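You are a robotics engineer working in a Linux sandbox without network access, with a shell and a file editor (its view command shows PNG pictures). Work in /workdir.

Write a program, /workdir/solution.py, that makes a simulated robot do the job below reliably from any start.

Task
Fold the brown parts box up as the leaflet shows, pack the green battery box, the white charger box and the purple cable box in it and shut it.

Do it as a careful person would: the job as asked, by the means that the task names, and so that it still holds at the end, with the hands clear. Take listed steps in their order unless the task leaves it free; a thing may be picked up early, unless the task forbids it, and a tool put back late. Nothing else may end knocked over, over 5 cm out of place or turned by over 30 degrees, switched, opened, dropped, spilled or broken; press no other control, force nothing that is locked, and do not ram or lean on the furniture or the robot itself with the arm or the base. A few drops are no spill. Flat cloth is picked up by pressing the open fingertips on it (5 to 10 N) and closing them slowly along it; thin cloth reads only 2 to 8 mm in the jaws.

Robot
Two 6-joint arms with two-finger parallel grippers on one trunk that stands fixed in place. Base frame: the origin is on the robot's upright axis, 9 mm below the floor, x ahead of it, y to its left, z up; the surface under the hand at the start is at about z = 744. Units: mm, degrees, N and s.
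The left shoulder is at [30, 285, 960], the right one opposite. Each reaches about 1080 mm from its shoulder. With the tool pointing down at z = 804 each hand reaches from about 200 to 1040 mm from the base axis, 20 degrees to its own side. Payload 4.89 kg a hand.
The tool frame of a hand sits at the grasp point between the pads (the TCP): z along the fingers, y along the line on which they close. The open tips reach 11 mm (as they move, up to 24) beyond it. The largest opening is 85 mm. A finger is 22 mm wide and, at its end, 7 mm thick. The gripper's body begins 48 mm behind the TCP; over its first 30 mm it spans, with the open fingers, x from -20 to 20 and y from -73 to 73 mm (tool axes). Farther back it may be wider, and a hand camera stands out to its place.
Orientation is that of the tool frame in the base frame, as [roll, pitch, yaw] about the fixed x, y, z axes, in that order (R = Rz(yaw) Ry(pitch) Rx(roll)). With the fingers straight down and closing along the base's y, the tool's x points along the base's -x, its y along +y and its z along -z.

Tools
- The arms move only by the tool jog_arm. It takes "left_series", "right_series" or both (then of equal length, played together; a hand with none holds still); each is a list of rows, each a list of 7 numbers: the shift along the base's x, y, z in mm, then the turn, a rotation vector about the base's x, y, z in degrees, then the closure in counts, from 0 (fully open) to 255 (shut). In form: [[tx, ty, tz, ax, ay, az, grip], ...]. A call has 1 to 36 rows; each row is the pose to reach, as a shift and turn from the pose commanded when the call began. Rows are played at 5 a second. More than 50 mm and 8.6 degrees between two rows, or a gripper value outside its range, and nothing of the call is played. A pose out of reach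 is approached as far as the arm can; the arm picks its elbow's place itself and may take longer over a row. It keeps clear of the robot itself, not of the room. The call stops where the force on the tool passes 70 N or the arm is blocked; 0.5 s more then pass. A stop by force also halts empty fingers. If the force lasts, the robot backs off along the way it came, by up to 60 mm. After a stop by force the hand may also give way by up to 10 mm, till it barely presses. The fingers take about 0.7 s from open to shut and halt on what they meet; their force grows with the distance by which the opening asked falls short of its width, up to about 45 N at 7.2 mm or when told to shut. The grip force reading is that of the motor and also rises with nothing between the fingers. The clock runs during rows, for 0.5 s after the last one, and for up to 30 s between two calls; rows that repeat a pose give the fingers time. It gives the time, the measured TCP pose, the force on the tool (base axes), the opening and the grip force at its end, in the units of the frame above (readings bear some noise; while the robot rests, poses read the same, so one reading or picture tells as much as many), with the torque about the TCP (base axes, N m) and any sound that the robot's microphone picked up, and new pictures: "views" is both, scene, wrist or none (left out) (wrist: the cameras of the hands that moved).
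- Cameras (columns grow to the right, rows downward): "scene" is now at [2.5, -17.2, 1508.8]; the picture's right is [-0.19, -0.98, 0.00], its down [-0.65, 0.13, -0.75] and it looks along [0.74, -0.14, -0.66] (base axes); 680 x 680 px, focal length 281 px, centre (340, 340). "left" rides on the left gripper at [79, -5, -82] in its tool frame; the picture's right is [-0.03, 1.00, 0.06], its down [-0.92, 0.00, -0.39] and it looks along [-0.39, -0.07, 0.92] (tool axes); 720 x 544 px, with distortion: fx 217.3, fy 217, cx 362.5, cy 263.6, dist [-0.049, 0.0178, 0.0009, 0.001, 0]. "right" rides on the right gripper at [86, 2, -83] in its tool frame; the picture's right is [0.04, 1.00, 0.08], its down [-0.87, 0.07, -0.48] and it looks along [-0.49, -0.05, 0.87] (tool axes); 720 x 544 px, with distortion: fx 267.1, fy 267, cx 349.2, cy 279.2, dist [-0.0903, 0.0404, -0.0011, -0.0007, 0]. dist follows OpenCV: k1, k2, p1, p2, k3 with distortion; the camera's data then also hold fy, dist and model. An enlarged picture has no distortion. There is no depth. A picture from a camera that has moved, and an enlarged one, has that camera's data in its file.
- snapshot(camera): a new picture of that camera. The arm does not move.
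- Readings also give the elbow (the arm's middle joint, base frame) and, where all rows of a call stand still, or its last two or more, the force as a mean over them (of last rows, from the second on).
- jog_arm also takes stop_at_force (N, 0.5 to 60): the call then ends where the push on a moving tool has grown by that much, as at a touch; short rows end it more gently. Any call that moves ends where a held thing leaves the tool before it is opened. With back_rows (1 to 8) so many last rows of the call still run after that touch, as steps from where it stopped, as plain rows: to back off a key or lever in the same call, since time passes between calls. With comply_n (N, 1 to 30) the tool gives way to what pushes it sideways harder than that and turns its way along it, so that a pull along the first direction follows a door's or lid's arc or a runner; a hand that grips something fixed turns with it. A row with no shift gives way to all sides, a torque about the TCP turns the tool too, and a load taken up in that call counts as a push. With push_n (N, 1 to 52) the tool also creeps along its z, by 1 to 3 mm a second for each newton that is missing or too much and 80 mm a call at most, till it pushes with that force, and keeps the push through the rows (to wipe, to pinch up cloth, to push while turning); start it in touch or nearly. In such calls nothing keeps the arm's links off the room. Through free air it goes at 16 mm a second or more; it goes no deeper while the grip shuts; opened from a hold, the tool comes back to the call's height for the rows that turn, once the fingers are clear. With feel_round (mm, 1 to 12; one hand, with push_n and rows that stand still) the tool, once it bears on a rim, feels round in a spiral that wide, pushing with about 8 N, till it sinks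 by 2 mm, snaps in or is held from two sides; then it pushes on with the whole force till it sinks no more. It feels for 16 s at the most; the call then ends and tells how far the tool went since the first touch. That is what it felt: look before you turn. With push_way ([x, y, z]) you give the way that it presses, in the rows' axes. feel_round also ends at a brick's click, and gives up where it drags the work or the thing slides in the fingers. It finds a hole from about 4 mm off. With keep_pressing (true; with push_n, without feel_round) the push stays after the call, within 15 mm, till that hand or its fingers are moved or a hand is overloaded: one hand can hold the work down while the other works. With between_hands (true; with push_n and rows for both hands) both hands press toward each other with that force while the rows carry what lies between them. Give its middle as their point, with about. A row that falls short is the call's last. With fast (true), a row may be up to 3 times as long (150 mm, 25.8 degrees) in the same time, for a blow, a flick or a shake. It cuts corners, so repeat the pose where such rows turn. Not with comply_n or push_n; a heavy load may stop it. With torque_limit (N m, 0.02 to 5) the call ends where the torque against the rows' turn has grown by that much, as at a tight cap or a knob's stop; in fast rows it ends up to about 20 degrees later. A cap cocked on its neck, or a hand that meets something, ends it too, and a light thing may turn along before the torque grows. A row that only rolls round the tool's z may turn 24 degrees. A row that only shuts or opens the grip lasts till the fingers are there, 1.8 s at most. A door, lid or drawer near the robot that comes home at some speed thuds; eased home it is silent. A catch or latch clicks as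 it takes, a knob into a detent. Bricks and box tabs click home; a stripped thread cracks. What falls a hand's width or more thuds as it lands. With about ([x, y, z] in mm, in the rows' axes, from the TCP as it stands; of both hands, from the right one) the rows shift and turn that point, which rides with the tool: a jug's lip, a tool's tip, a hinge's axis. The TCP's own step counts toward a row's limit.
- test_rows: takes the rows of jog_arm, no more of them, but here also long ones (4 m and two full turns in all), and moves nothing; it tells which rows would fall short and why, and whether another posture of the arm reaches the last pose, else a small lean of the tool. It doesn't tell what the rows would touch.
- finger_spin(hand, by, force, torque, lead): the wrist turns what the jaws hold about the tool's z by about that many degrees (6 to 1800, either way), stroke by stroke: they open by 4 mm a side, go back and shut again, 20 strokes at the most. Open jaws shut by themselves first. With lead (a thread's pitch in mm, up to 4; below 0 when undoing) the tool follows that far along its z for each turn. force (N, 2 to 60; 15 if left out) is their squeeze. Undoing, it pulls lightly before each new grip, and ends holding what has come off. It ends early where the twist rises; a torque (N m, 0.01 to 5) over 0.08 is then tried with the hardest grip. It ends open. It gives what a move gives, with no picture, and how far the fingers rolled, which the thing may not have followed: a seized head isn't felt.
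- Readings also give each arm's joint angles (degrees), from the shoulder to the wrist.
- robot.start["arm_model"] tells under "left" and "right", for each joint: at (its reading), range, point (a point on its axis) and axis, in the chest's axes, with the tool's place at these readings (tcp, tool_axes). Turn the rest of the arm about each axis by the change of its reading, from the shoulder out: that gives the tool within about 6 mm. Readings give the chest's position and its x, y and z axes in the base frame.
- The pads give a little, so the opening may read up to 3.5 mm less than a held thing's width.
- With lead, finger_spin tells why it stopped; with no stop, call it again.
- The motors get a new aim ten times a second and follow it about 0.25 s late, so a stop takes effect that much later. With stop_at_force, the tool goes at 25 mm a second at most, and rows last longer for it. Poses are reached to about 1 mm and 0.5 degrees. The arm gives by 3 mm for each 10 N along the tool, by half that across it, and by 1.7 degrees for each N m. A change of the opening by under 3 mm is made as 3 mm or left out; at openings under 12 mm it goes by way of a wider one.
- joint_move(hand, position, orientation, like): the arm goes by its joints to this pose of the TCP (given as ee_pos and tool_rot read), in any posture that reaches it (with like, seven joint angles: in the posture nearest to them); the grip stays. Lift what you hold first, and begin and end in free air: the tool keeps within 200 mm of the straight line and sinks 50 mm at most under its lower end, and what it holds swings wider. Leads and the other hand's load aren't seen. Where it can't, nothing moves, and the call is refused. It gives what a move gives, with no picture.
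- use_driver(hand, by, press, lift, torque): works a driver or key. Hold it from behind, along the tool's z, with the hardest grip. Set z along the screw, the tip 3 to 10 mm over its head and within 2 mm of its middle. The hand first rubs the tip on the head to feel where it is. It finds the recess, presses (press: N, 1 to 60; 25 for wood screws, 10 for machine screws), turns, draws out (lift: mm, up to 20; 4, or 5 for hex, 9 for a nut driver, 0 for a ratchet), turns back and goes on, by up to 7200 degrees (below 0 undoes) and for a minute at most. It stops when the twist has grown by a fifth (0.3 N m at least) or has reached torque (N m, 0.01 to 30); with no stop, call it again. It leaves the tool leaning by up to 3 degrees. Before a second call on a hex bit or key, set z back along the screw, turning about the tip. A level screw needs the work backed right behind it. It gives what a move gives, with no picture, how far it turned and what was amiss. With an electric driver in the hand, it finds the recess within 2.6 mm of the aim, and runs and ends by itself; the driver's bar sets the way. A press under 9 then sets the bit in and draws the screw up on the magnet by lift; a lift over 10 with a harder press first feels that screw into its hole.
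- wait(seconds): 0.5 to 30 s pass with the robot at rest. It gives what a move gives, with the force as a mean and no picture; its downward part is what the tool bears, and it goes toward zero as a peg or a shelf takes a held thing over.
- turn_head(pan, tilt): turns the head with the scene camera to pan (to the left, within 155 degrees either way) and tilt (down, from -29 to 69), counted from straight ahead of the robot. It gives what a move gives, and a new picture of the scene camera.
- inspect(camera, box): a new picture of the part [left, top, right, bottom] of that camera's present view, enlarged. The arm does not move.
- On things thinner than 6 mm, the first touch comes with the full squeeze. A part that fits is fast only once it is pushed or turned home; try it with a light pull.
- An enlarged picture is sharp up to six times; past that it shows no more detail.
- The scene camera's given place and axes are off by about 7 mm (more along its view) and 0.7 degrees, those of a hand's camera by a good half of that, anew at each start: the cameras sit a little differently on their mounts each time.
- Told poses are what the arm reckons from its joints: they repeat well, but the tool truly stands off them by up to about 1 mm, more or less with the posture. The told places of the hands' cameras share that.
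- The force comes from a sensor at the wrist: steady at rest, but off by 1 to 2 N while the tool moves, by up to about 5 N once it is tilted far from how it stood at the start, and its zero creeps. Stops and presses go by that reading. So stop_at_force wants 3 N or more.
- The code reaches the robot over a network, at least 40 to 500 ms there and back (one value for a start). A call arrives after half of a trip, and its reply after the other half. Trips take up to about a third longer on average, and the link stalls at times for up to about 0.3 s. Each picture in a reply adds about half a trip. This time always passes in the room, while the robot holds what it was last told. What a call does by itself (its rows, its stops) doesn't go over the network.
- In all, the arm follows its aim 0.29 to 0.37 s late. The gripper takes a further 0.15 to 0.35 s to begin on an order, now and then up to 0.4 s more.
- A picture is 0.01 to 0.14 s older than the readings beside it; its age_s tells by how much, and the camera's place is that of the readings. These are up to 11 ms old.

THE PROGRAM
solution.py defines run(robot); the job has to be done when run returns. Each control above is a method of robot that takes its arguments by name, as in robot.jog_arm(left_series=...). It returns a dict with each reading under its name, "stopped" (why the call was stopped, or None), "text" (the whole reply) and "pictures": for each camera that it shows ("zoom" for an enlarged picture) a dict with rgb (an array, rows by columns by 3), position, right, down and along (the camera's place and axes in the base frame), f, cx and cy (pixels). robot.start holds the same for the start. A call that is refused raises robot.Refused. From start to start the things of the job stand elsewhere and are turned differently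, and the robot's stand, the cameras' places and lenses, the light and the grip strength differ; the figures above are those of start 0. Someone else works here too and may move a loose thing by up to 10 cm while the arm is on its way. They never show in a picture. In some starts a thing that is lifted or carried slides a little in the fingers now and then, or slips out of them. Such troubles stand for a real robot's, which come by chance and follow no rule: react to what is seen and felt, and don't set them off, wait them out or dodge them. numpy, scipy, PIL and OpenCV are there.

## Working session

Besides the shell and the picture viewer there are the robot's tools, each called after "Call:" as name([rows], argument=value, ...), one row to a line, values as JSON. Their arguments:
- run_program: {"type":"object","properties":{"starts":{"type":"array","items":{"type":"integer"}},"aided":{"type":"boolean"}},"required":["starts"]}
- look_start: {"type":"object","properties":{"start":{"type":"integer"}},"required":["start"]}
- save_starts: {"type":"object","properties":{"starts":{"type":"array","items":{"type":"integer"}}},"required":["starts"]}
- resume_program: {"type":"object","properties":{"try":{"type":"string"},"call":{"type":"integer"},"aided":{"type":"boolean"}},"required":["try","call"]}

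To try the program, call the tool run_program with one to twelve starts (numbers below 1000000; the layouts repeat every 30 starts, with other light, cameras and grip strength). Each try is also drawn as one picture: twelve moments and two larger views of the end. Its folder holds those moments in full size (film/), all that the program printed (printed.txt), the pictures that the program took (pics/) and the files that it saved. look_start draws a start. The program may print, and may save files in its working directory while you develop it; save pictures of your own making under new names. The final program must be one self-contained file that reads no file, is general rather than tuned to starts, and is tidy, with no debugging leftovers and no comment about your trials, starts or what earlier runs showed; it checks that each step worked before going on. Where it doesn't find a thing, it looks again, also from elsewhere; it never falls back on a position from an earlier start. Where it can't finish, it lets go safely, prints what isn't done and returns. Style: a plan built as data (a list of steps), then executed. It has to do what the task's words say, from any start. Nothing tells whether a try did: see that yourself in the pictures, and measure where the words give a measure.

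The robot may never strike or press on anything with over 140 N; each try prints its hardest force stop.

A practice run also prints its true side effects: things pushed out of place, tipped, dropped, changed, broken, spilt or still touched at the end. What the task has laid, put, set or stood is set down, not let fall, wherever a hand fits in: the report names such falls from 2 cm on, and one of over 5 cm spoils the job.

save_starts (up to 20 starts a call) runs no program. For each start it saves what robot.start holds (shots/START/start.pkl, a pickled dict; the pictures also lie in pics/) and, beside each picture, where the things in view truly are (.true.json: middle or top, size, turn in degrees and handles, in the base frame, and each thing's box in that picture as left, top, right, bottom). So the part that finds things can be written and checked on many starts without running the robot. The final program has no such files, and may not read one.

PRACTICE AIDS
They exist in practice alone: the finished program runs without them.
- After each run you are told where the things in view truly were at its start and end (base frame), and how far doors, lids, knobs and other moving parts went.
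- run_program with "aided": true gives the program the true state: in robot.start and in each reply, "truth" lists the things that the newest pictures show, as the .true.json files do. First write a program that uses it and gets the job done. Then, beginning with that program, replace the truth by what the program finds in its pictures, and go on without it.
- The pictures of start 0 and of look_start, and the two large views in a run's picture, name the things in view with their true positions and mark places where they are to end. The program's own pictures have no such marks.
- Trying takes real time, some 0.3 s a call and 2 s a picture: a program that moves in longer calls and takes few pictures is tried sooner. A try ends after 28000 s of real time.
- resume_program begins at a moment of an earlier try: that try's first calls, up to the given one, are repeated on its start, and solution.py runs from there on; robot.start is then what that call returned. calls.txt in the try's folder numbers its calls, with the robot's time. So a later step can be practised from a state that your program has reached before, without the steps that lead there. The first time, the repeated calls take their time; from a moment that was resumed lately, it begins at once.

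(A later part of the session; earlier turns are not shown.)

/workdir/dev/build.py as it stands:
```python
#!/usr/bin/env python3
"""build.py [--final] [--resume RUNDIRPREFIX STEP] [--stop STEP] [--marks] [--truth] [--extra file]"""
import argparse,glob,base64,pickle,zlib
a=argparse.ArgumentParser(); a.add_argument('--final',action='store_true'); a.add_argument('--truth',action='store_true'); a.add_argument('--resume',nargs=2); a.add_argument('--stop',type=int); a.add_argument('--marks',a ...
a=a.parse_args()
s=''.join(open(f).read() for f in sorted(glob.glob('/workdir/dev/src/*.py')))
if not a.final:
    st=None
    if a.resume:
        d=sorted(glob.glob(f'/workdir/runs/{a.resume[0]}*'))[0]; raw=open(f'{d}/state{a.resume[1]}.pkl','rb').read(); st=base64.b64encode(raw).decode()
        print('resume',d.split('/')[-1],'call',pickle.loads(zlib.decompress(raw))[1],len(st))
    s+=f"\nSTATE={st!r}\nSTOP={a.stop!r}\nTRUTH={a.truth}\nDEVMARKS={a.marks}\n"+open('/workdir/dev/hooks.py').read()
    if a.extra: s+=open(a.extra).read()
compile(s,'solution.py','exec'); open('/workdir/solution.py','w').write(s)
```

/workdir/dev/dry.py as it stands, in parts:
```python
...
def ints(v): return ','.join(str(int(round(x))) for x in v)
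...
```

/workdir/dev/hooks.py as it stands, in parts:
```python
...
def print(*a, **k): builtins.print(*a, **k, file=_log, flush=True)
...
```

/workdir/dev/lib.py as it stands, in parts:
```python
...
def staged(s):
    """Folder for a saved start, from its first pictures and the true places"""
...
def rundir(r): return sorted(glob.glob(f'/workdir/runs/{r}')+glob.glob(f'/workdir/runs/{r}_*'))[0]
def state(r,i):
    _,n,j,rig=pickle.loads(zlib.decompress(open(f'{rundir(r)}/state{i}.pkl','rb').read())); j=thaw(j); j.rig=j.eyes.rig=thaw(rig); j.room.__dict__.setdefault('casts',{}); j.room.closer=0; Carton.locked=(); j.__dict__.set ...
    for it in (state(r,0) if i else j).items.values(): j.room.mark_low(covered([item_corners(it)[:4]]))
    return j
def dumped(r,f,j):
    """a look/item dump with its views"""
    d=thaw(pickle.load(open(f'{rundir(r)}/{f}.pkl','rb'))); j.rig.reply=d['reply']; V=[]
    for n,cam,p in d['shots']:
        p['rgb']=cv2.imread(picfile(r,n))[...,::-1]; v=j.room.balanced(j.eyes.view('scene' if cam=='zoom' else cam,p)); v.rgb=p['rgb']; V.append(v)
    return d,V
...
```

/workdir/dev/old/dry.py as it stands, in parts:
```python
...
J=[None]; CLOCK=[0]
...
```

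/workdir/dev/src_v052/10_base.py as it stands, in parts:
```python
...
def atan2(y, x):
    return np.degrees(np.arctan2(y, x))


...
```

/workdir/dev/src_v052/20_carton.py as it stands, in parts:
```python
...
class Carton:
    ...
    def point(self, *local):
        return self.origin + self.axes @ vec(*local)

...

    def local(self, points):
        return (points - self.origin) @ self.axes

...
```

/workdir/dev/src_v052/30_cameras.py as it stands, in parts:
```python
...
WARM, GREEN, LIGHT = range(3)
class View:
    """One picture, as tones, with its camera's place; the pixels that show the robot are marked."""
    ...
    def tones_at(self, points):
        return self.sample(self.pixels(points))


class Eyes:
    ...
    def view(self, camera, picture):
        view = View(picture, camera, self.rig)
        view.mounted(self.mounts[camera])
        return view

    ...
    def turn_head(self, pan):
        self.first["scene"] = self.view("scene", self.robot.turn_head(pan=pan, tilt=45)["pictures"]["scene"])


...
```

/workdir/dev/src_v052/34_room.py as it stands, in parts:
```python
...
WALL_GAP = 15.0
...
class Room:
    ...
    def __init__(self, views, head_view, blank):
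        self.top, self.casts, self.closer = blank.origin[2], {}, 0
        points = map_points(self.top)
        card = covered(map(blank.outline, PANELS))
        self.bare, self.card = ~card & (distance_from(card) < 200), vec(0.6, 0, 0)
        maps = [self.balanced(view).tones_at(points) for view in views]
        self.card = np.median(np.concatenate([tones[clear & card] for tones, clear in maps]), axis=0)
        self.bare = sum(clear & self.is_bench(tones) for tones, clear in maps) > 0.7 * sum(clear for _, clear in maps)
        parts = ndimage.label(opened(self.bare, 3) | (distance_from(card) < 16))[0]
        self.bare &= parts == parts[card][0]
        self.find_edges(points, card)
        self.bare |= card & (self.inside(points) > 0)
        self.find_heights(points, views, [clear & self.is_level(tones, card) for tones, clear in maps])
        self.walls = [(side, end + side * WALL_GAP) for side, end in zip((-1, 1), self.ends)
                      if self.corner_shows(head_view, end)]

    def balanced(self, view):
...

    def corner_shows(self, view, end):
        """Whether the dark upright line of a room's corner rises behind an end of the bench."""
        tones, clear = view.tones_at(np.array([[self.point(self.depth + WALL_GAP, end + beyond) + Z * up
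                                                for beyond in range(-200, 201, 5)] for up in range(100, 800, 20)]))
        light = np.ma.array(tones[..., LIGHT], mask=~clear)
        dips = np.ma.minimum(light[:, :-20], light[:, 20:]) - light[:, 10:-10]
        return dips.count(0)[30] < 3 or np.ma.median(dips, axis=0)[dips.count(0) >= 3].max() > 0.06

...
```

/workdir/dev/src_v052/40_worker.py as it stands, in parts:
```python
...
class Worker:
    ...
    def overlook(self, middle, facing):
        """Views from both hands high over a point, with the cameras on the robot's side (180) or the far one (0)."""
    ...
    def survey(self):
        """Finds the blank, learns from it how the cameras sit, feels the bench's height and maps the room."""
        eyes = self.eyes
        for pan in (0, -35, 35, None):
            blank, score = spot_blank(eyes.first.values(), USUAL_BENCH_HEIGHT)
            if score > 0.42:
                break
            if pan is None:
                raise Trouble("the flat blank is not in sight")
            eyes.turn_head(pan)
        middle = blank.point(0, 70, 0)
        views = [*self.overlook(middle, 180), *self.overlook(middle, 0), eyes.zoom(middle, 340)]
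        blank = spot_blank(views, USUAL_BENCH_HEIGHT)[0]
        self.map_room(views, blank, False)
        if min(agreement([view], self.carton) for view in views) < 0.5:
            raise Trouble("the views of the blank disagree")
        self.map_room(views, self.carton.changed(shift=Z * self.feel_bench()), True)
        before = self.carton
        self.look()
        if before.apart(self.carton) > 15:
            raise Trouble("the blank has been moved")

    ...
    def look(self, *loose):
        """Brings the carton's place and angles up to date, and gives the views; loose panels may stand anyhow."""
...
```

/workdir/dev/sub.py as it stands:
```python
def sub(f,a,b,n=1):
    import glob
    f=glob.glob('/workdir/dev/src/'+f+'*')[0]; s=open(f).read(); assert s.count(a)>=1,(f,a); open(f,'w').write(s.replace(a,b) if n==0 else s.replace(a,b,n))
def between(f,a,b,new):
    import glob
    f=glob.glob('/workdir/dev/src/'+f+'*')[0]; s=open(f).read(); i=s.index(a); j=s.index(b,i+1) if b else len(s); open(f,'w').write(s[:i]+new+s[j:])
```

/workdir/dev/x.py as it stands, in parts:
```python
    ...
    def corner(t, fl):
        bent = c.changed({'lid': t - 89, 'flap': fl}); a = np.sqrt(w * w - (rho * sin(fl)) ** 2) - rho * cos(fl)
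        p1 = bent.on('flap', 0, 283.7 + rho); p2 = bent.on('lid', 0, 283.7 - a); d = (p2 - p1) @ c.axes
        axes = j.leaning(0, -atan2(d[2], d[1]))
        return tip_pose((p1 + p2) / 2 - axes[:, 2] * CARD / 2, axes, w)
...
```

View /workdir/dev/v.png

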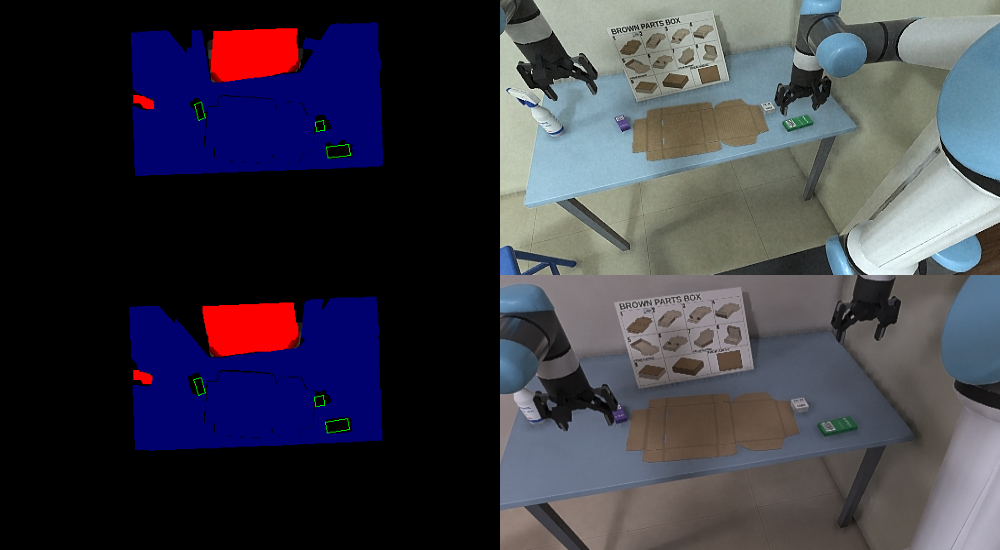

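```bash
cd /workdir/dev; cat > /tmp/c.py <<'E'
exec(open('/workdir/dev/lib.py').read())
def stats(self,view,end):
    tones, clear = view.tones_at(np.array([[self.point(self.depth + WALL_GAP, end + beyond) + Z * up for beyond in range(-200, 201, 5)] for up in range(100, 800, 20)]))
    light = np.ma.array(tones[..., LIGHT], mask=~clear)
    dips = np.ma.minimum(light[:, :-20], light[:, 20:]) - light[:, 10:-10]
    m=np.ma.median(dips, axis=0).filled(0)*(dips.count(0) >= 3)
    return f'{dips.count(0)[30]},{m.max()*100:.0f}@{(m.argmax()-30)*5}'
seen=set(); out=[]
for f in sorted(glob.glob('/workdir/runs/0[3-5]*/state0.pkl')):
    r=f.split('/')[-2]; s=r.split('start')[1]
    if s in seen: continue
    seen.add(s); j=state(r,0)
    if not getattr(j.eyes,'first',None): out.append(s+':?'); continue
    out.append(s+':'+' '.join(stats(j.room,j.eyes.first['scene'],e) for e in j.room.ends))
print(' | '.join(out))
E
python3 /tmp/c.py; sed -n 1,85p src/30_cameras.py
```

```text
# ---------------------------------------------------------------- cameras

WARM, GREEN, LIGHT = range(3)


class View:
    """One picture, as tones, with its camera's place; the pixels that show the robot are marked."""

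    def __init__(self, picture, camera, rig):
        self.camera, self.cast, self.card_warmth = camera, np.zeros(3), -np.inf
        self.told_at = vec(*picture["position"])
        self.told_axes = np.column_stack([picture[key] for key in ("right", "down", "along")])
        self.focal = vec(picture["f"], picture.get("fy", picture["f"]))
        self.centre = vec(picture["cx"], picture["cy"])
        self.lens = vec(*picture.get("dist", [0] * 5))
        self.mounted(np.zeros(6))
        red, green, blue = np.moveaxis(np.log(cv2.GaussianBlur(np.float32(picture["rgb"]), (0, 0), 0.9) + 4), 2, 0)
        self.tones = np.dstack([red - blue, green - (red + blue) / 2, (red + green + blue) / 3])
        rows, columns = red.shape
        rays = self.rays(np.dstack(np.meshgrid(np.arange(2, columns, 4), np.arange(2, rows, 4))))
        balls = np.vstack([rig.arms[hand].balls(rig.pose(hand)) for hand in HANDS]) - (*self.at, 0)
        touch = np.sum(balls[:, :3] ** 2, axis=1) - balls[:, 3] ** 2
        outside = touch > 25 ** 2
        clear = (rays @ balls[outside, :3].T < np.sqrt(touch[outside])).all(-1)
        self.clear = cv2.resize(cv2.erode(np.float32(clear), None), (columns, rows))

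    def mounted(self, error):
        """Allows for the shift and the turn by which the camera sits off its told place."""
        self.at = self.told_at + self.told_axes @ error[:3]
        self.axes = self.told_axes @ turn(error[3:], norm(error[3:]))

    def rays(self, pixels):
        flat = (np.reshape(pixels, (-1, 1, 2)) - self.centre) / self.focal
        flat = cv2.undistortPoints(flat, np.eye(3), self.lens).reshape(np.shape(pixels))
        rays = flat @ self.axes[:, :2].T + self.axes[:, 2]
        return rays / np.linalg.norm(rays, axis=-1, keepdims=True)

    def pixels(self, points):
        seen = (points - self.at) @ self.axes
        x, y = np.moveaxis(seen[..., :2] / np.maximum(seen[..., 2:], 1), -1, 0)
        k1, k2, p1, p2, k3 = self.lens
        r2 = np.minimum(x * x + y * y, 4)
        bulge = 1 + r2 * (k1 + r2 * (k2 + r2 * k3)) + 2 * (p1 * np.clip(y, -2, 2) + p2 * np.clip(x, -2, 2))
        return np.stack([x * bulge + p2 * r2, y * bulge + p1 * r2], -1) * self.focal + self.centre

    def sample(self, pixels):
        """Tones at these pixels, and whether each lies in the picture and clear of the robot."""
        grid = np.float32(np.clip(pixels, -99, 9999)).reshape(len(pixels), -1, 2)
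        tones, clear = (cv2.remap(image, grid, None, cv2.INTER_LINEAR) for image in (self.tones, self.clear))
        return tones.reshape(*pixels.shape[:-1], 3), clear.reshape(pixels.shape[:-1]) > 0.99

    def tones_at(self, points):
        return self.sample(self.pixels(points))


class Eyes:
    """Takes views, allowing for what is known of the cameras' mounting errors."""

    def __init__(self, robot, rig):
        self.robot, self.rig = robot, rig
        self.mounts = {camera: np.zeros(6) for camera in robot.start["pictures"]}
        self.first = {camera: View(picture, camera, rig) for camera, picture in robot.start["pictures"].items()}

    def view(self, camera, picture):
        view = View(picture, camera, self.rig)
        view.mounted(self.mounts[camera])
        return view

    def whole(self, camera):
        return self.view(camera, self.robot.snapshot(camera=camera)["pictures"][camera])

    def zoom(self, point, half):
        """An enlarged view from the head of what lies within half of a point."""
        view = self.first["scene"]
        size = half * view.focal[0] / ((point - view.at) @ view.axes[:, 2])
        middle = np.clip(view.pixels(point), size, len(view.clear) - size)
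        box = [int(edge) for edge in (*(middle - size), *(middle + size))]
        return self.view("scene", self.robot.inspect(camera="scene", box=box)["pictures"]["zoom"])

    def turn_head(self, pan):
        self.first["scene"] = self.view("scene", self.robot.turn_head(pan=pan, tilt=45)["pictures"]["scene"])

Traceback (most recent call last):
  File "/tmp/c.py", line 14, in <module>
    out.append(s+':'+' '.join(stats(j.room,j.eyes.first['scene'],e) for e in j.room.ends))
                     ~~~~~~~~^^^^^^^^^^^^^^^^^^^^^^^^^^^^^^^^^^^^^^^^^^^^^^^^^^^^^^^^^^^^
  File "/tmp/c.py", line 14, in <genexpr>
    out.append(s+':'+' '.join(stats(j.room,j.eyes.first['scene'],e) for e in j.room.ends))
                              ~~~~~^^^^^^^^^^^^^^^^^^^^^^^^^^^^^^^^
  File "/tmp/c.py", line 3, in stats
    tones, clear = view.tones_at(np.array([[self.point(self.depth + WALL_GAP, end + beyond) + Z * up for beyond in range(-200, 201, 5)] for up in range(100, 800, 20)]))
                   ~~~~~~~~~~~~~^^^^^^^^^^^^^^^^^^^^^^^^^^^^^^^^^^^^^^^^^^^^^^^^^^^^^^^^^^^^^^^^^^^^^^^^^^^^^^^^^^^^^^^^^^^^^^^^^^^^^^^^^^^^^^^^^^^^^^^^^^^^^^^^^^^^^^^^
  File "/workdir/dev/src/30_cameras.py", line 55, in tones_at
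    return self.sample(self.pixels(points))
           ~~~~~~~~~~~^^^^^^^^^^^^^^^^^^^^^
  File "/workdir/dev/src/30_cameras.py", line 51, in sample
    tones, clear = (cv2.remap(image, grid, None, cv2.INTER_LINEAR) for image in (self.tones, self.clear))
                                                                                 ^^^^^^^^^^
AttributeError: 'View' object has no attribute 'tones'
```

Call:
save_starts(starts=[179,900,901,902,903,904,905,906,907,908,909,910,911,912,913,914,915,916,917,918])

```text
shots/179: start.pkl, pics/000_scene.true.json, pics/000_right.true.json, pics/000_left.true.json
shots/900: start.pkl, pics/000_scene.true.json, pics/000_right.true.json, pics/000_left.true.json
shots/901: start.pkl, pics/000_scene.true.json, pics/000_right.true.json, pics/000_left.true.json
shots/902: start.pkl, pics/000_scene.true.json, pics/000_right.true.json, pics/000_left.true.json
shots/903: start.pkl, pics/000_scene.true.json, pics/000_right.true.json, pics/000_left.true.json
shots/904: start.pkl, pics/000_scene.true.json, pics/000_right.true.json, pics/000_left.true.json
shots/905: start.pkl, pics/000_scene.true.json, pics/000_right.true.json, pics/000_left.true.json
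shots/906: start.pkl, pics/000_scene.true.json, pics/000_right.true.json, pics/000_left.true.json
shots/907: start.pkl, pics/000_scene.true.json, pics/000_right.true.json, pics/000_left.true.json
shots/908: start.pkl, pics/000_scene.true.json, pics/000_right.true.json, pics/000_left.true.json
shots/909: start.pkl, pics/000_scene.true.json, pics/000_right.true.json, pics/000_left.true.json
shots/910: start.pkl, pics/000_scene.true.json, pics/000_right.true.json, pics/000_left.true.json
shots/911: start.pkl, pics/000_scene.true.json, pics/000_right.true.json, pics/000_left.true.json
shots/912: start.pkl, pics/000_scene.true.json, pics/000_right.true.json, pics/000_left.true.json
shots/913: start.pkl, pics/000_scene.true.json, pics/000_right.true.json, pics/000_left.true.json
shots/914: start.pkl, pics/000_scene.true.json, pics/000_right.true.json, pics/000_left.true.json
shots/915: start.pkl, pics/000_scene.true.json, pics/000_right.true.json, pics/000_left.true.json
shots/916: start.pkl, pics/000_scene.true.json, pics/000_right.true.json, pics/000_left.true.json
shots/917: start.pkl, pics/000_scene.true.json, pics/000_right.true.json, pics/000_left.true.json
shots/918: start.pkl, pics/000_scene.true.json, pics/000_right.true.json, pics/000_left.true.json
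```

```bash
cd /workdir/dev && ls ../shots | wc -l; cat > /tmp/c.py <<'E'
exec(open('/workdir/dev/lib.py').read())
def stats(self,view,end):
    tones, clear = view.tones_at(np.array([[self.point(self.depth + WALL_GAP, end + beyond) + Z * up for beyond in range(-200, 201, 5)] for up in range(100, 800, 20)]))
    light = np.ma.array(tones[..., LIGHT], mask=~clear)
    dips = np.ma.minimum(light[:, :-20], light[:, 20:]) - light[:, 10:-10]
    m=np.ma.median(dips, axis=0).filled(0)*(dips.count(0) >= 3)
    return f'{dips.count(0)[30]},{m.max()*100:.0f}'
out=[]
for s in sorted(int(x) for x in os.listdir('/workdir/shots') if x.isdigit()):
    try: j=staged(s)
    except Exception as e: out.append(f'{s}:?'); continue
    out.append(f'{s}:'+' '.join(stats(j.room,j.eyes.first['scene'],e) for e in j.room.ends))
print(' | '.join(out))
E
python3 /tmp/c.py
```

```text
50
0:17,18 21,0 | 1:35,15 27,-0 | 2:22,22 17,0 | 3:20,20 21,0 | 4:33,21 24,0 | 5:11,21 15,0 | 6:35,22 22,0 | 7:35,20 25,0 | 8:10,20 16,0 | 9:16,19 20,0 | 10:21,24 24,-0 | 11:17,20 14,0 | 12:35,15 19,-0 | 13:14,20 23,1 | 14:19,19 24,-0 | 15:35,15 23,-0 | 16:14,24 20,0 | 17:22,20 17,-0 | 18:6,25 7,0 | 19:11,26 11,0 | 20:24,25 24,0 | 21:30,23 17,0 | 22:11,20 11,-0 | 23:16,26 26,-0 | 24:19,19 23,0 | 25:15,25 23,-0 | 26:25,24 18,-0 | 27:35,17 30,-0 | 28:18,25 14,0 | 29:19,18 16,0 | 179:19,20 1,-0 | 900:12,22 13,0 | 901:35,16 21,-0 | 902:20,24 21,0 | 903:23,22 24,-0 | 904:24,14 23,0 | 905:35,19 22,0 | 906:35,21 35,-0 | 907:35,11 23,-0 | 908:18,24 12,0 | 909:35,20 23,-0 | 910:20,23 17,0 | 911:27,21 24,-0 | 912:35,15 19,0 | 913:14,26 14,0 | 914:35,15 16,0 | 915:17,21 5,1 | 916:30,20 21,-0 | 917:20,17 16,0 | 918:35,19 19,0
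```

```bash
cd /workdir/dev && cat > /tmp/c.py <<'E'
import sys; sys.argv=['x','0']
exec(open('/workdir/dev/dry.py').read())
def cnt(self,view,end):
    tones, clear = view.tones_at(np.array([[self.point(self.depth + WALL_GAP, end + beyond) + Z * up for beyond in (-50,0,50)] for up in range(100, 800, 20)]))
    return clear.all(1).sum()
out=[]
for s in sorted(int(x) for x in os.listdir('/workdir/shots') if x.isdigit()):
    J[0]=None; j=staged(s); J[0]=j; pic=j.rig.robot.start['pictures']['scene']; n=[cnt(j.room,j.eyes.first['scene'],j.room.ends[1])]
    j.eyes.whole=lambda h:None; room=j.room
    for f in 180,0:
        j.overlook(j.carton.point(0,70,0),f); n.append(cnt(room,View(pic,'scene',j.rig),room.ends[1]))
    out.append(f'{s}:'+ints(n))
print(' '.join(out))
E
python3 /tmp/c.py
```

```text
0:21,14,16 1:27,20,21 2:17,23,21 3:21,22,21 4:24,17,16 5:15,11,14 6:22,21,21 7:25,19,18 8:16,13,13 9:20,14,14 10:24,15,15 11:14,10,11 12:19,20,21 13:23,22,19 14:24,14,17 15:23,14,15 16:20,18,20 17:17,20,20 18:7,5,5 19:11,14,17 20:24,15,16 21:17,13,13 22:11,6,12 23:26,14,22 24:23,15,19 25:23,15,16 26:18,10,13 27:30,18,17 28:14,18,22 29:16,17,20 179:1,5,10 900:13,7,10 901:21,21,21 902:21,23,21 903:24,21,21 904:23,17,16 905:22,14,18 906:35,22,21 907:23,19,18 908:12,9,9 909:23,16,14 910:17,14,14 911:24,16,16 912:19,20,20 913:14,13,10 914:16,15,16 915:5,0,0 916:21,13,16 917:16,22,22 918:19,15,16
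```

```bash
cd /workdir/dev && cat > /tmp/c.py <<'E'
exec(open('/workdir/dev/lib.py').read())
def stats(self,view,end):
    tones, clear = view.tones_at(np.array([[self.point(self.depth + WALL_GAP, end + beyond) + Z * up for beyond in range(-200, 201, 5)] for up in range(100, 800, 20)]))
    light = np.ma.array(tones[..., LIGHT], mask=~clear)
    dips = np.ma.minimum(light[:, :-20], light[:, 20:]) - light[:, 10:-10]
    m=np.ma.median(dips, axis=0).filled(0)*(dips.count(0) >= 3)
    return f'{dips.count(0)[30]},{m.max()*100:.0f} ' if dips.count(0)[30]>=3 else ''
out=[]
for f in sorted(glob.glob('/workdir/runs/0[3-5]*/state0.pkl'))[14:]:
    r=f.split('/')[-2]; j=state(r,0); g=sorted(glob.glob(rundir(r)+'/item*g.pkl'),key=lambda x:int(x.split('item')[1][:-5]))
    try: d,V=dumped(r,g[0].split('/')[-1][:-4],j)
    except Exception as e: continue
    out.append(r.split('start')[1]+': R '+''.join(stats(j.room,v,j.room.ends[0]) for v in V)+'L '+''.join(stats(j.room,v,j.room.ends[1]) for v in V))
print('| '.join(out))
E
python3 /tmp/c.py
```

```text
41: R L | 44: R L | 62: R L | 45: R L 5,0 | 48: R L 5,0 | 49: R L | 51: R L | 52: R L | 54: R L | 59: R L | 60: R L | 68: R L | 70: R L 5,0 | 92: R L | 56: R L | 121: R L | 122: R L | 130: R L 7,0 | 132: R L | 138: R L 8,1 | 140: R L | 145: R L 9,1 | 86: R L | 148: R L | 152: R L 5,23 | 116: R L | 116: R L | 156: R L | 162: R 10,22 L | 163: R L | 165: R L 4,0 | 116: R 9,19 5,30 L 6,0 | 148: R L | 153: R L | 154: R L | 155: R L | 182: R L | 138: R L 8,1 | 153: R L | 155: R L | 70: R L 5,1 | 179: R L 
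```

```bash
cd /workdir/dev && python3 - <<'E'
import pickle
st=pickle.load(open('/workdir/shots/179/start.pkl','rb')); print([ (k,st[k]) for k in st if 'head' in k])
exec(open('/workdir/dev/sub.py').read())
sub('34','''        self.walls = [(side, end + side * WALL_GAP) for side, end in zip((-1, 1), self.ends)
                      if self.corner_shows(head_view, end)]
''','''        self.walls = [(side, end + side * WALL_GAP) for side, end in zip((-1, 1), self.ends)]
        self.rule_out_walls(head_view)
''')
between('34','    def corner_shows(self','    def local(self','''    def rule_out_walls(self, view):
        """A side wall is taken to stand at each end of the bench until a view shows that it does not."""
        self.walls = [(side, along) for side, along in self.walls if not self.no_corner(view, along)]

    def no_corner(self, view, along):
        """Whether the wall behind the bench is seen to go on here, without the dark upright line of a corner."""
        tones, clear = view.tones_at(np.array([[self.point(self.depth + WALL_GAP, along + beyond) + Z * up
                                                for beyond in range(-200, 201, 5)] for up in range(100, 1000, 20)]))
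        light = np.ma.array(tones[..., LIGHT], mask=~clear)
        dips = np.ma.minimum(light[:, :-20], light[:, 20:]) - light[:, 10:-10]
        return dips.count(0)[30] >= 3 and np.ma.median(dips, axis=0)[dips.count(0) >= 3].max() < 0.06

''')
sub('30','''    def turn_head(self, pan):
        self.first["scene"] = self.view("scene", self.robot.turn_head(pan=pan, tilt=45)["pictures"]["scene"])
''','''    def turn_head(self, pan, tilt=45):
        self.head = pan, tilt
        self.first["scene"] = self.view("scene", self.robot.turn_head(pan=pan, tilt=tilt)["pictures"]["scene"])

    def glance_up(self, pan):
        """A view over the arms."""
        view = self.view("scene", self.robot.turn_head(pan=float(pan), tilt=20)["pictures"]["scene"])
        self.robot.turn_head(pan=self.head[0], tilt=self.head[1])
        return view
''')
sub('30','''        self.robot, self.rig = robot, rig
        self.mounts''','''        self.robot, self.rig, self.head = robot, rig, robot.start["head pan, tilt"]
        self.mounts''')
sub('40','''        before = self.carton
        self.look()
        if before.apart''','''        if len(self.room.walls) > 1:
            self.room.rule_out_walls(eyes.glance_up(atan2(middle[1], middle[0])))
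        before = self.carton
        self.look()
        if before.apart''')
E
cat > /tmp/c.py <<'E'
exec(open('/workdir/dev/lib.py').read())
print({s:[w[0] for w in j.room.walls] for s in sorted(int(x) for x in os.listdir('/workdir/shots') if x.isdigit()) for j in [staged(s)] if [w[0] for w in j.room.walls]!=[-1]})
E
python3 /tmp/c.py; python3 build.py
```

```text
[('head pan, tilt', [-15.9, 55.0])]
{179: [-1, 1]}
```

Call:
run_program(starts=[179,146], aided=true)

```text
start 179: the program ran to its end; ended at 740 s after 415 calls; force stops 0; side effects: none; picture: runs/055_start179/film.png
truly, at the start (base frame, mm): brown parts box middle [795.0, 21.0, 728.0], turned 176.0 degrees; green battery box middle [695.0, -421.0, 736.0], turned -173.0 degrees; brown parts box inside top [795.0, 20.0, 729.0], turned 176.0 degrees; white charger box middle [815.0, -335.0, 739.0], turned -85.0 degrees; purple cable box middle [886.0, 243.0, 736.0], turned 106.0 degrees; brown parts box right lid wing middle [664.0, -183.0, 728.0], turned to 0.0 degrees (shut 90.0, open 0.0); brown parts box right front ear middle [676.0, 135.0, 728.0], turned to -0.0 degrees (shut 90.0, open 0.0); brown parts box lid flap middle [776.0, -284.0, 728.0], turned to 0.0 degrees (shut 90.0, open 0.0); brown parts box right back ear middle [662.0, -76.0, 728.0], turned to 0.0 degrees (shut 90.0, open 0.0); brown parts box inner wall middle [806.0, 182.0, 728.0], turned to -0.0 degrees (shut 90.0, open 0.0); brown parts box wall top middle [804.0, 155.0, 728.0], turned to -0.0 degrees (shut 90.0, open 0.0); brown parts box lid middle [782.0, -186.0, 728.0], turned to 0.0 degrees (shut 90.0, open 0.0); brown parts box front wall middle [802.0, 126.0, 728.0], turned to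 -0.0 degrees (shut 90.0, open 0.0); brown parts box right side middle [668.0, 29.0, 728.0], turned to 0.0 degrees (shut 90.0, open 0.0); brown parts box back wall middle [788.0, -85.0, 728.0], turned to -0.0 degrees (shut 90.0, open 0.0); alcohol spray bottle middle [914.0, 496.0, 831.0], turned -123.0 degrees
truly, at the end (base frame, mm): brown parts box wall top middle [711.0, 179.0, 780.0], turned to 88.5 degrees (shut 90.0, open 0.0); brown parts box front wall middle [711.0, 181.0, 754.0], turned to 89.5 degrees (shut 90.0, open 0.0); brown parts box inner wall middle [712.0, 176.0, 755.0], turned to 90.7 degrees (shut 90.0, open 0.0); brown parts box lid flap middle [712.0, 172.0, 756.0], turned to 86.7 degrees (shut 90.0, open 0.0); brown parts box right back ear middle [652.0, 18.0, 754.0], turned to 89.6 degrees (shut 90.0, open 0.0); brown parts box right lid wing middle [621.0, 90.0, 758.0], turned to 89.2 degrees (shut 90.0, open 0.0); brown parts box right side middle [618.0, 92.0, 754.0], turned to 89.3 degrees (shut 90.0, open 0.0); brown parts box lid middle [719.0, 96.0, 779.0], turned to 93.2 degrees (shut 90.0, open 0.0); brown parts box back wall middle [726.0, 21.0, 754.0], turned to 87.8 degrees (shut 90.0, open 0.0); brown parts box left side middle [819.0, 111.0, 754.0], turned to 89.3 degrees (shut 90.0, open 0.0); alcohol spray bottle middle [914.0, 496.0, 831.0], turned -123.0 degrees
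truly, parts that move: brown parts box right lid wing turns from 90 (shut) to 0 (open) degrees: 0 at the start, 0 to 166.2 on the way, 89.2 at the end; brown parts box right front ear turns from 90 (shut) to 0 (open) degrees: -0 at the start, -21.6 to 140.1 on the way, 89.6 at the end; brown parts box lid flap turns from 90 (shut) to 0 (open) degrees: 0 at the start, 0 to 100.1 on the way, 86.7 at the end; brown parts box right back ear turns from 90 (shut) to 0 (open) degrees: 0 at the start, -21.6 to 169.1 on the way, 89.6 at the end; brown parts box inner wall turns from 90 (shut) to 0 (open) degrees: -0 at the start, -0 to 104.3 on the way, 90.7 at the end; brown parts box wall top turns from 90 (shut) to 0 (open) degrees: -0 at the start, -0 to 112.8 on the way, 88.5 at the end; brown parts box lid turns from 90 (shut) to 0 (open) degrees: 0 at the start, -2 to 93.2 on the way, 93.2 at the end; brown parts box front wall turns from 90 (shut) to 0 (open) degrees: -0 at the start, -0 to 92.7 on the way, 89.5 at the end

start 146: the program ran to its end; ended at 1052 s after 642 calls; force stops 0; side effects: none; picture: runs/055_start146/film.png
truly, at the start (base frame, mm): brown parts box middle [580.0, 494.0, 742.0], turned -123.0 degrees; green battery box middle [984.0, 190.0, 749.0], turned -98.0 degrees; brown parts box inside top [581.0, 493.0, 743.0], turned -123.0 degrees; white charger box middle [711.0, 199.0, 754.0], turned -164.0 degrees; purple cable box middle [505.0, 732.0, 750.0], turned 120.0 degrees; brown parts box right front ear middle [422.0, 445.0, 742.0], turned to -0.0 degrees (shut 90.0, open 0.0); brown parts box inner wall middle [444.0, 582.0, 742.0], turned to -0.0 degrees (shut 90.0, open 0.0); brown parts box wall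 top middle [467.0, 567.0, 742.0], turned to -0.0 degrees (shut 90.0, open 0.0); brown parts box front wall middle [491.0, 551.0, 742.0], turned to -0.0 degrees (shut 90.0, open 0.0); brown parts box right side middle [511.0, 387.0, 742.0], turned to 0.0 degrees (shut 90.0, open 0.0); brown parts box right back ear middle [599.0, 330.0, 742.0], turned to 0.0 degrees (shut 90.0, open 0.0); brown parts box left front ear middle [559.0, 658.0, 742.0], turned to -0.0 degrees (shut 90.0, open 0.0); brown parts box back wall middle [669.0, 436.0, 742.0], turned to -0.0 degrees (shut 90.0, open 0.0); brown parts box left side middle [649.0, 600.0, 742.0], turned to 0.0 degrees (shut 90.0, open 0.0); brown parts box left back ear middle [737.0, 543.0, 742.0], turned to 0.0 degrees (shut 90.0, open 0.0); brown parts box right lid wing middle [693.0, 280.0, 742.0], turned to 0.0 degrees (shut 90.0, open 0.0)
truly, at the end (base frame, mm): brown parts box wall top middle [428.0, 625.0, 794.0], turned to 90.1 degrees (shut 90.0, open 0.0); brown parts box front wall middle [426.0, 627.0, 768.0], turned to 89.5 degrees (shut 90.0, open 0.0); brown parts box inner wall middle [430.0, 623.0, 769.0], turned to 89.1 degrees (shut 90.0, open 0.0); brown parts box lid flap middle [432.0, 620.0, 769.0], turned to 86.4 degrees (shut 90.0, open 0.0); brown parts box right lid wing middle [408.0, 500.0, 772.0], turned to 89.3 degrees (shut 90.0, open 0.0); brown parts box right side middle [404.0, 500.0, 768.0], turned to 89.4 degrees (shut 90.0, open 0.0); brown parts box lid middle [483.0, 563.0, 793.0], turned to 93.4 degrees (shut 90.0, open 0.0); brown parts box back wall middle [533.0, 507.0, 768.0], turned to 87.8 degrees (shut 90.0, open 0.0); brown parts box left side middle [555.0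, 635.0, 768.0], turned to 89.4 degrees (shut 90.0, open 0.0); alcohol spray bottle middle [453.0, 981.0, 845.0], turned -121.0 degrees
truly, parts that move: brown parts box right front ear turns from 90 (shut) to 0 (open) degrees: -0 at the start, -19.1 to 139.6 on the way, 89.6 at the end; brown parts box inner wall turns from 90 (shut) to 0 (open) degrees: -0 at the start, -0 to 106.2 on the way, 89.1 at the end; brown parts box wall top turns from 90 (shut) to 0 (open) degrees: -0 at the start, -0 to 113.5 on the way, 90.1 at the end; brown parts box front wall turns from 90 (shut) to 0 (open) degrees: -0 at the start, -0 to 95.4 on the way, 89.5 at the end; brown parts box right side turns from 90 (shut) to 0 (open) degrees: 0 at the start, 0 to 146.7 on the way, 89.4 at the end; brown parts box right back ear turns from 90 (shut) to 0 (open) degrees: 0 at the start, -19 to 170.1 on the way, 89.5 at the end; brown parts box left front ear turns from 90 (shut) to 0 (open) degrees: -0 at the start, -27.2 to 137.6 on the way, 89.6 at the end; brown parts box back wall turns from 90 (shut) to 0 (open) degrees: -0 at the start, -0.1 to 90.5 on the way, 87.8 at the end
```

```bash
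cd /workdir/dev; python3 - <<'E'
exec(open('/workdir/dev/lib.py').read())
print(state('055_start179',0).room.walls)
E
./logs 055 | tr '|' '\n' | grep -a "==\|:\|STOP" | cut -c1-110; sed -n 148,215p src/44_folding.py
```

```text
[(-1, np.float64(-619.067802021853))]
== 055_start146 
[119#290] STOP 304 stopped in row 3 (left hand): the held thing left the tool; the commanded pose i
STOP 306 stopped in row 3 (left hand): the held thing left the tool; the commanded pose i
[12#319] STOP 325 stopped in row 11 (left hand): the force on the tool changed by as much as was a
[21#536] pack the white charger box: the jaws did not meet the white charger box
== 055_start179 spot 644,64 -88 from 796,20 266 aside ['purpl', 'white']
        return max((path(*corner, (near, aside)) for corner in INNER_CORNERS[role] for aside in (0, 12, -12)
                    for near in (15, 25)), key=lambda poses: self.room_along(role, poses))

    def stroke(self, role, ys, stages):
        """A fingertip's path: on the blank, or against its edges if the fingers have slipped on it."""
        if self.slippery and self.carton.height() < 20:
            path = self.hooking(role, stages)
            if self.room_along(role, path) > 0:
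                return path
        return self.riding(role, ys, stages)

    def drag(self, places):
        """Slides the blank to its spot stroke by stroke, with a fingertip of each hand."""
        for allowed in (8, 8, 8, 8, 8, 10, 12, 15, 18, 22, 26, 30):
            before = self.carton
            if before.apart(self.spot) < allowed:
                return
            stages = stages_between(before, self.spot, 8)[:21]
            paths = {self.hand(role): self.stroke(role, ys, stages) for role, ys in places.items()}
            for hand, path in paths.items():
                self.travel(hand, shifted(path[0], Z * HOVER))
            self.look()
            if before.apart(self.carton) > 15:
                self.make_room()
                continue
            sunk = {hand: self.lower(hand, path[0]) for hand, path in paths.items()}
            self.rig.play({hand: [shifted(pose, sunk[hand]) for pose in [*path, path[-1]]]
                           + [shifted(path[-1], Z * up) for up in (8, HOVER)] for hand, path in paths.items()})
            self.carton = stages[-1].changed(shift=0.06 * (before.origin - stages[-1].origin))
            self.look()
            if not self.slippery and self.carton.apart(stages[-1]) > 8 + 0.4 * before.apart(stages[-1]):
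                # Fingers that slip cannot undo its later creep from the edge, so it goes a little farther out.
                self.slippery, self.spot = True, self.spot.changed(shift=-5 * self.room.inward)
        raise Trouble("the blank does not come to the bench's edge")

    def lower(self, hand, pose):
        """Sets the fingertips on the card or the bench; in front of the bench they dip below the card."""
        if self.room.inside(tip_of(pose)) > 0 or not self.slippery:
            return self.press(hand, pose, 14)
        self.rig.move(hand, [shifted(pose, -Z * 12)], 15)
        return -Z * 12

    def press(self, hand, pose, force):
        self.travel(hand, shifted(pose, Z * 12))
        return self.bear_down(hand, pose, force)

    def bear_down(self, hand, pose, force):
        """Presses on the card from just above it; gives how far the aim then lies from the pose."""
        zero = self.rig.force(hand)[2]
        self.rig.move(hand, [shifted(pose, -Z * force / 3)], 6)
        for _ in range(5):
            lack = force - (self.rig.force(hand)[2] - zero)
            if abs(lack) < 0.25 * force:
                return self.rig.aim[hand].at - pose.at
            self.rig.move(hand, [shifted(self.rig.aim[hand], -Z * np.clip(lack / 2.5, -6, 6))], 6)
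        raise Trouble("the hand does not come to bear on the card")

    def gently(self, hand, poses, step, limit=25):
        if self.rig.move(hand, poses, step, stop_at_force=limit):
            raise Trouble("the card jams")

    def close_in(self, role, x, y, lean):
        """Brings a hand over a point of the carton and looks again, in case it was moved meanwhile."""
        c = self.carton
        self.travel(self.hand(role), tip_pose(c.point(x, y, c.height() + 45), c.leaning(*lean)))
        self.look()

    def hold(self, hold):
```

```bash
cd /workdir/dev && python3 build.py --final && cp -r src src_v056 && awk 'length>120' ../solution.py | wc -l
```

```text
0
```

Call:
run_program(starts=[180,161,166,170,171,173,175,176,186,192,195,209])

```text
start 180: the program ran to its end; ended at 737 s after 422 calls; force stops 0; side effects: none; picture: runs/056_start180/film.png
truly, at the start (base frame, mm): brown parts box middle [780.0, -42.0, 745.0], turned -168.0 degrees; green battery box middle [773.0, -472.0, 753.0], turned 139.0 degrees; brown parts box inside top [780.0, -43.0, 746.0], turned -168.0 degrees; white charger box middle [879.0, 243.0, 756.0], turned -28.0 degrees; purple cable box middle [957.0, -369.0, 754.0], turned 86.0 degrees; brown parts box right front ear middle [633.0, 36.0, 745.0], turned to -0.0 degrees (shut 90.0, open 0.0); brown parts box right lid wing middle [708.0, -274.0, 745.0], turned to 0.0 degrees (shut 90.0, open 0.0); brown parts box right back ear middle [678.0, -171.0, 745.0], turned to 0.0 degrees (shut 90.0, open 0.0); brown parts box inner wall middle [746.0, 116.0, 745.0], turned to -0.0 degrees (shut 90.0, open 0.0); brown parts box wall top middle [752.0, 89.0, 745.0], turned to -0.0 degrees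 (shut 90.0, open 0.0); brown parts box front wall middle [758.0, 61.0, 745.0], turned to -0.0 degrees (shut 90.0, open 0.0); brown parts box right side middle [655.0, -69.0, 745.0], turned to 0.0 degrees (shut 90.0, open 0.0); brown parts box lid middle [823.0, -245.0, 745.0], turned to 0.0 degrees (shut 90.0, open 0.0); brown parts box lid flap middle [843.0, -341.0, 745.0], turned to 0.0 degrees (shut 90.0, open 0.0); brown parts box back wall middle [802.0, -146.0, 745.0], turned to -0.0 degrees (shut 90.0, open 0.0); brown parts box left front ear middle [881.0, 88.0, 745.0], turned to -0.0 degrees (shut 90.0, open 0.0)
truly, at the end (base frame, mm): brown parts box wall top middle [727.0, 180.0, 797.0], turned to 88.8 degrees (shut 90.0, open 0.0); brown parts box front wall middle [726.0, 182.0, 771.0], turned to 89.5 degrees (shut 90.0, open 0.0); brown parts box inner wall middle [727.0, 177.0, 772.0], turned to 90.4 degrees (shut 90.0, open 0.0); brown parts box lid flap middle [727.0, 174.0, 773.0], turned to 86.9 degrees (shut 90.0, open 0.0); brown parts box right back ear middle [673.0, 17.0, 771.0], turned to 89.5 degrees (shut 90.0, open 0.0); brown parts box right lid wing middle [640.0, 89.0, 776.0], turned to 89.8 degrees (shut 90.0, open 0.0); brown parts box right side middle [636.0, 90.0, 771.0], turned to 89.3 degrees (shut 90.0, open 0.0); brown parts box lid middle [737.0, 97.0, 796.0], turned to 93.0 degrees (shut 90.0, open 0.0); brown parts box back wall middle [746.0, 23.0, 771.0], turned to 87.7 degrees (shut 90.0, open 0.0); brown parts box left side middle [837.0, 116.0, 771.0], turned to 89.3 degrees (shut 90.0, open 0.0)
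truly, parts that move: brown parts box right front ear turns from 90 (shut) to 0 (open) degrees: -0 at the start, -19.1 to 139.4 on the way, 89.6 at the end; brown parts box right lid wing turns from 90 (shut) to 0 (open) degrees: 0 at the start, 0 to 167.4 on the way, 89.8 at the end; brown parts box right back ear turns from 90 (shut) to 0 (open) degrees: 0 at the start, -19.1 to 169.3 on the way, 89.5 at the end; brown parts box inner wall turns from 90 (shut) to 0 (open) degrees: -0 at the start, -0 to 105 on the way, 90.4 at the end; brown parts box wall top turns from 90 (shut) to 0 (open) degrees: -0 at the start, -0 to 113.7 on the way, 88.8 at the end; brown parts box front wall turns from 90 (shut) to 0 (open) degrees: -0 at the start, -0 to 94.8 on the way, 89.5 at the end; brown parts box right side turns from 90 (shut) to 0 (open) degrees: 0 at the start, 0 to 146.7 on the way, 89.3 at the end; brown parts box lid turns from 90 (shut) to 0 (open) degrees: 0 at the start, -2 to 93 on the way, 93 at the end
The carton is folded, packed and shut.

start 161: the program ran to its end; ended at 693 s after 412 calls; force stops 0; side effects: none; picture: runs/056_start161/film.png
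truly, at the start (base frame, mm): brown parts box middle [802.0, -36.0, 734.0], turned 160.0 degrees; green battery box middle [863.0, -420.0, 741.0], turned -141.0 degrees; brown parts box inside top [801.0, -37.0, 735.0], turned 160.0 degrees; white charger box middle [1088.0, -295.0, 744.0], turned 147.0 degrees; purple cable box middle [830.0, 254.0, 743.0], turned 48.0 degrees; brown parts box right front ear middle [718.0, 106.0, 734.0], turned to -0.0 degrees (shut 90.0, open 0.0); brown parts box right side middle [682.0, 6.0, 734.0], turned to 0.0 degrees (shut 90.0, open 0.0); brown parts box inner wall middle [856.0, 116.0, 734.0], turned to -0.0 degrees (shut 90.0, open 0.0); brown parts box wall top middle [847.0, 90.0, 734.0], turned to -0.0 degrees (shut 90.0, open 0.0); brown parts box front wall middle [837.0, 63.0, 734.0], turned to -0.0 degrees (shut 90.0, open 0.0); alcohol spray bottle middle [782.0, 468.0, 837.0], turned 9.0 degrees; brown parts box lid flap middle [700.0, -324.0, 734.0], turned to 0.0 degrees (shut 90.0, open 0.0); brown parts box right back ear middle [647.0, -93.0, 734.0], turned to 0.0 degrees (shut 90.0, open 0.0); brown parts box right lid wing middle [620.0, -196.0, 734.0], turned to 0.0 degrees (shut 90.0, open 0.0); brown parts box lid middle [732.0, -232.0, 734.0], turned to -0.0 degrees (shut 90.0, open 0.0); brown parts box left front ear middle [957.0, 22.0, 734.0], turned to -0.0 degrees (shut 90.0, open 0.0)
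truly, at the end (base frame, mm): brown parts box right front ear middle [657.0, 110.0, 760.0], turned to 89.6 degrees (shut 90.0, open 0.0); brown parts box wall top middle [727.0, 127.0, 786.0], turned to 88.8 degrees (shut 90.0, open 0.0); brown parts box front wall middle [726.0, 130.0, 760.0], turned to 89.5 degrees (shut 90.0, open 0.0); brown parts box inner wall middle [727.0, 124.0, 761.0], turned to 90.4 degrees (shut 90.0, open 0.0); brown parts box lid flap middle [728.0, 121.0, 762.0], turned to 86.8 degrees (shut 90.0, open 0.0); brown parts box right back ear middle [691.0, -41.0, 760.0], turned to 89.5 degrees (shut 90.0, open 0.0); brown parts box right lid wing middle [650.0, 27.0, 764.0], turned to 89.8 degrees (shut 90.0, open 0.0); brown parts box right side middle [646.0, 28.0, 760.0], turned to 89.3 degrees (shut 90.0, open 0.0); alcohol spray bottle middle [782.0, 468.0, 837.0], turned 9.0 degrees; brown parts box lid middle [746.0, 46.0, 785.0], turned to 93.1 degrees (shut 90.0, open 0.0); brown parts box back wall middle [763.0, -27.0, 760.0], turned to 87.7 degrees (shut 90.0, open 0.0); brown parts box left side middle [843.0, 75.0, 760.0], turned to 89.3 degrees (shut 90.0, open 0.0)
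truly, parts that move: brown parts box right front ear turns from 90 (shut) to 0 (open) degrees: -0 at the start, -20.6 to 136.7 on the way, 89.6 at the end; brown parts box right side turns from 90 (shut) to 0 (open) degrees: 0 at the start, 0 to 147.3 on the way, 89.3 at the end; brown parts box inner wall turns from 90 (shut) to 0 (open) degrees: -0 at the start, -0 to 106.4 on the way, 90.4 at the end; brown parts box wall top turns from 90 (shut) to 0 (open) degrees: -0 at the start, -0 to 110 on the way, 88.8 at the end; brown parts box front wall turns from 90 (shut) to 0 (open) degrees: -0 at the start, -0 to 90.5 on the way, 89.5 at the end; brown parts box lid flap turns from 90 (shut) to 0 (open) degrees: 0 at the start, 0 to 100.6 on the way, 86.8 at the end; brown parts box right back ear turns from 90 (shut) to 0 (open) degrees: 0 at the start, -20.5 to 168.7 on the way, 89.5 at the end; brown parts box right lid wing turns from 90 (shut) to 0 (open) degrees: 0 at the start, 0 to 169.6 on the way, 89.8 at the end
The carton is folded, packed and shut.

start 166: the program ran to its end; ended at 721 s after 441 calls; force stops 0; side effects: none; picture: runs/056_start166/film.png
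truly, at the start (base frame, mm): brown parts box middle [841.0, -156.0, 736.0], turned 27.0 degrees; green battery box middle [726.0, -439.0, 743.0], turned 100.0 degrees; brown parts box inside top [841.0, -155.0, 737.0], turned 27.0 degrees; white charger box middle [921.0, -406.0, 747.0], turned -17.0 degrees; purple cable box middle [805.0, 208.0, 744.0], turned 156.0 degrees; alcohol spray bottle middle [718.0, -637.0, 839.0], turned 160.0 degrees; brown parts box left front ear middle [778.0, -309.0, 736.0], turned to -0.0 degrees (shut 90.0, open 0.0); brown parts box left lid wing middle [639.0, -22.0, 736.0], turned to 0.0 degrees (shut 90.0, open 0.0); brown parts box left side middle [728.0, -214.0, 736.0], turned to 0.0 degrees (shut 90.0, open 0.0); brown parts box lid flap middle [701.0, 116.0, 736.0], turned to 0.0 degrees (shut 90.0, open 0.0); brown parts box lid middle [746.0, 29.0, 736.0], turned to 0.0 degrees (shut 90.0, open 0.0); brown parts box left back ear middle [681.0, -121.0, 736.0], turned to 0.0 degrees (shut 90.0, open 0.0); brown parts box inner wall middle [916.0, -300.0, 736.0], turned to -0.0 degrees (shut 90.0, open 0.0); brown parts box wall top middle [903.0, -275.0, 736.0], turned to -0.0 degrees (shut 90.0, open 0.0); brown parts box front wall middle [890.0, -250.0, 736.0], turned to -0.0 degrees (shut 90.0, open 0.0); brown parts box back wall middle [793.0, -62.0, 736.0], turned to -0.0 degrees (shut 90.0, open 0.0)
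truly, at the end (base frame, mm): brown parts box wall top middle [702.0, -169.0, 788.0], turned to 88.9 degrees (shut 90.0, open 0.0); brown parts box front wall middle [702.0, -171.0, 762.0], turned to 89.5 degrees (shut 90.0, open 0.0); brown parts box inner wall middle [702.0, -166.0, 762.0], turned to 90.3 degrees (shut 90.0, open 0.0); brown parts box lid flap middle [703.0, -162.0, 763.0], turned to 86.6 degrees (shut 90.0, open 0.0); brown parts box left lid wing middle [614.0, -78.0, 766.0], turned to 89.5 degrees (shut 90.0, open 0.0); brown parts box left side middle [610.0, -80.0, 762.0], turned to 89.4 degrees (shut 90.0, open 0.0); brown parts box left back ear middle [647.0, -6.0, 762.0], turned to 89.5 degrees (shut 90.0, open 0.0); brown parts box lid middle [711.0, -86.0, 786.0], turned to 93.3 degrees (shut 90.0, open 0.0); brown parts box back wall middle [720.0, -12.0, 762.0], turned to 87.7 degrees (shut 90.0, open 0.0); alcohol spray bottle middle [718.0, -637.0, 839.0], turned 160.0 degrees; brown parts box right side middle [811.0, -103.0, 762.0], turned to 89.4 degrees (shut 90.0, open 0.0)
truly, parts that move: brown parts box left front ear turns from 90 (shut) to 0 (open) degrees: -0 at the start, -18.3 to 138.7 on the way, 89.6 at the end; brown parts box left lid wing turns from 90 (shut) to 0 (open) degrees: 0 at the start, 0 to 166 on the way, 89.5 at the end; brown parts box left side turns from 90 (shut) to 0 (open) degrees: 0 at the start, 0 to 146.3 on the way, 89.4 at the end; brown parts box lid flap turns from 90 (shut) to 0 (open) degrees: 0 at the start, 0 to 98.9 on the way, 86.6 at the end; brown parts box lid turns from 90 (shut) to 0 (open) degrees: 0 at the start, -2 to 93.3 on the way, 93.3 at the end; brown parts box left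 back ear turns from 90 (shut) to 0 (open) degrees: 0 at the start, -18.3 to 170.1 on the way, 89.5 at the end; brown parts box inner wall turns from 90 (shut) to 0 (open) degrees: -0 at the start, -0 to 105.5 on the way, 90.3 at the end; brown parts box wall top turns from 90 (shut) to 0 (open) degrees: -0 at the start, -0 to 112.4 on the way, 88.9 at the end
pack the purple cable box: the jaws did not meet the purple cable box
The carton is folded, packed and shut.

start 170: the program ran to its end; ended at 632 s after 398 calls; force stops 0; side effects: none; picture: runs/056_start170/film.png
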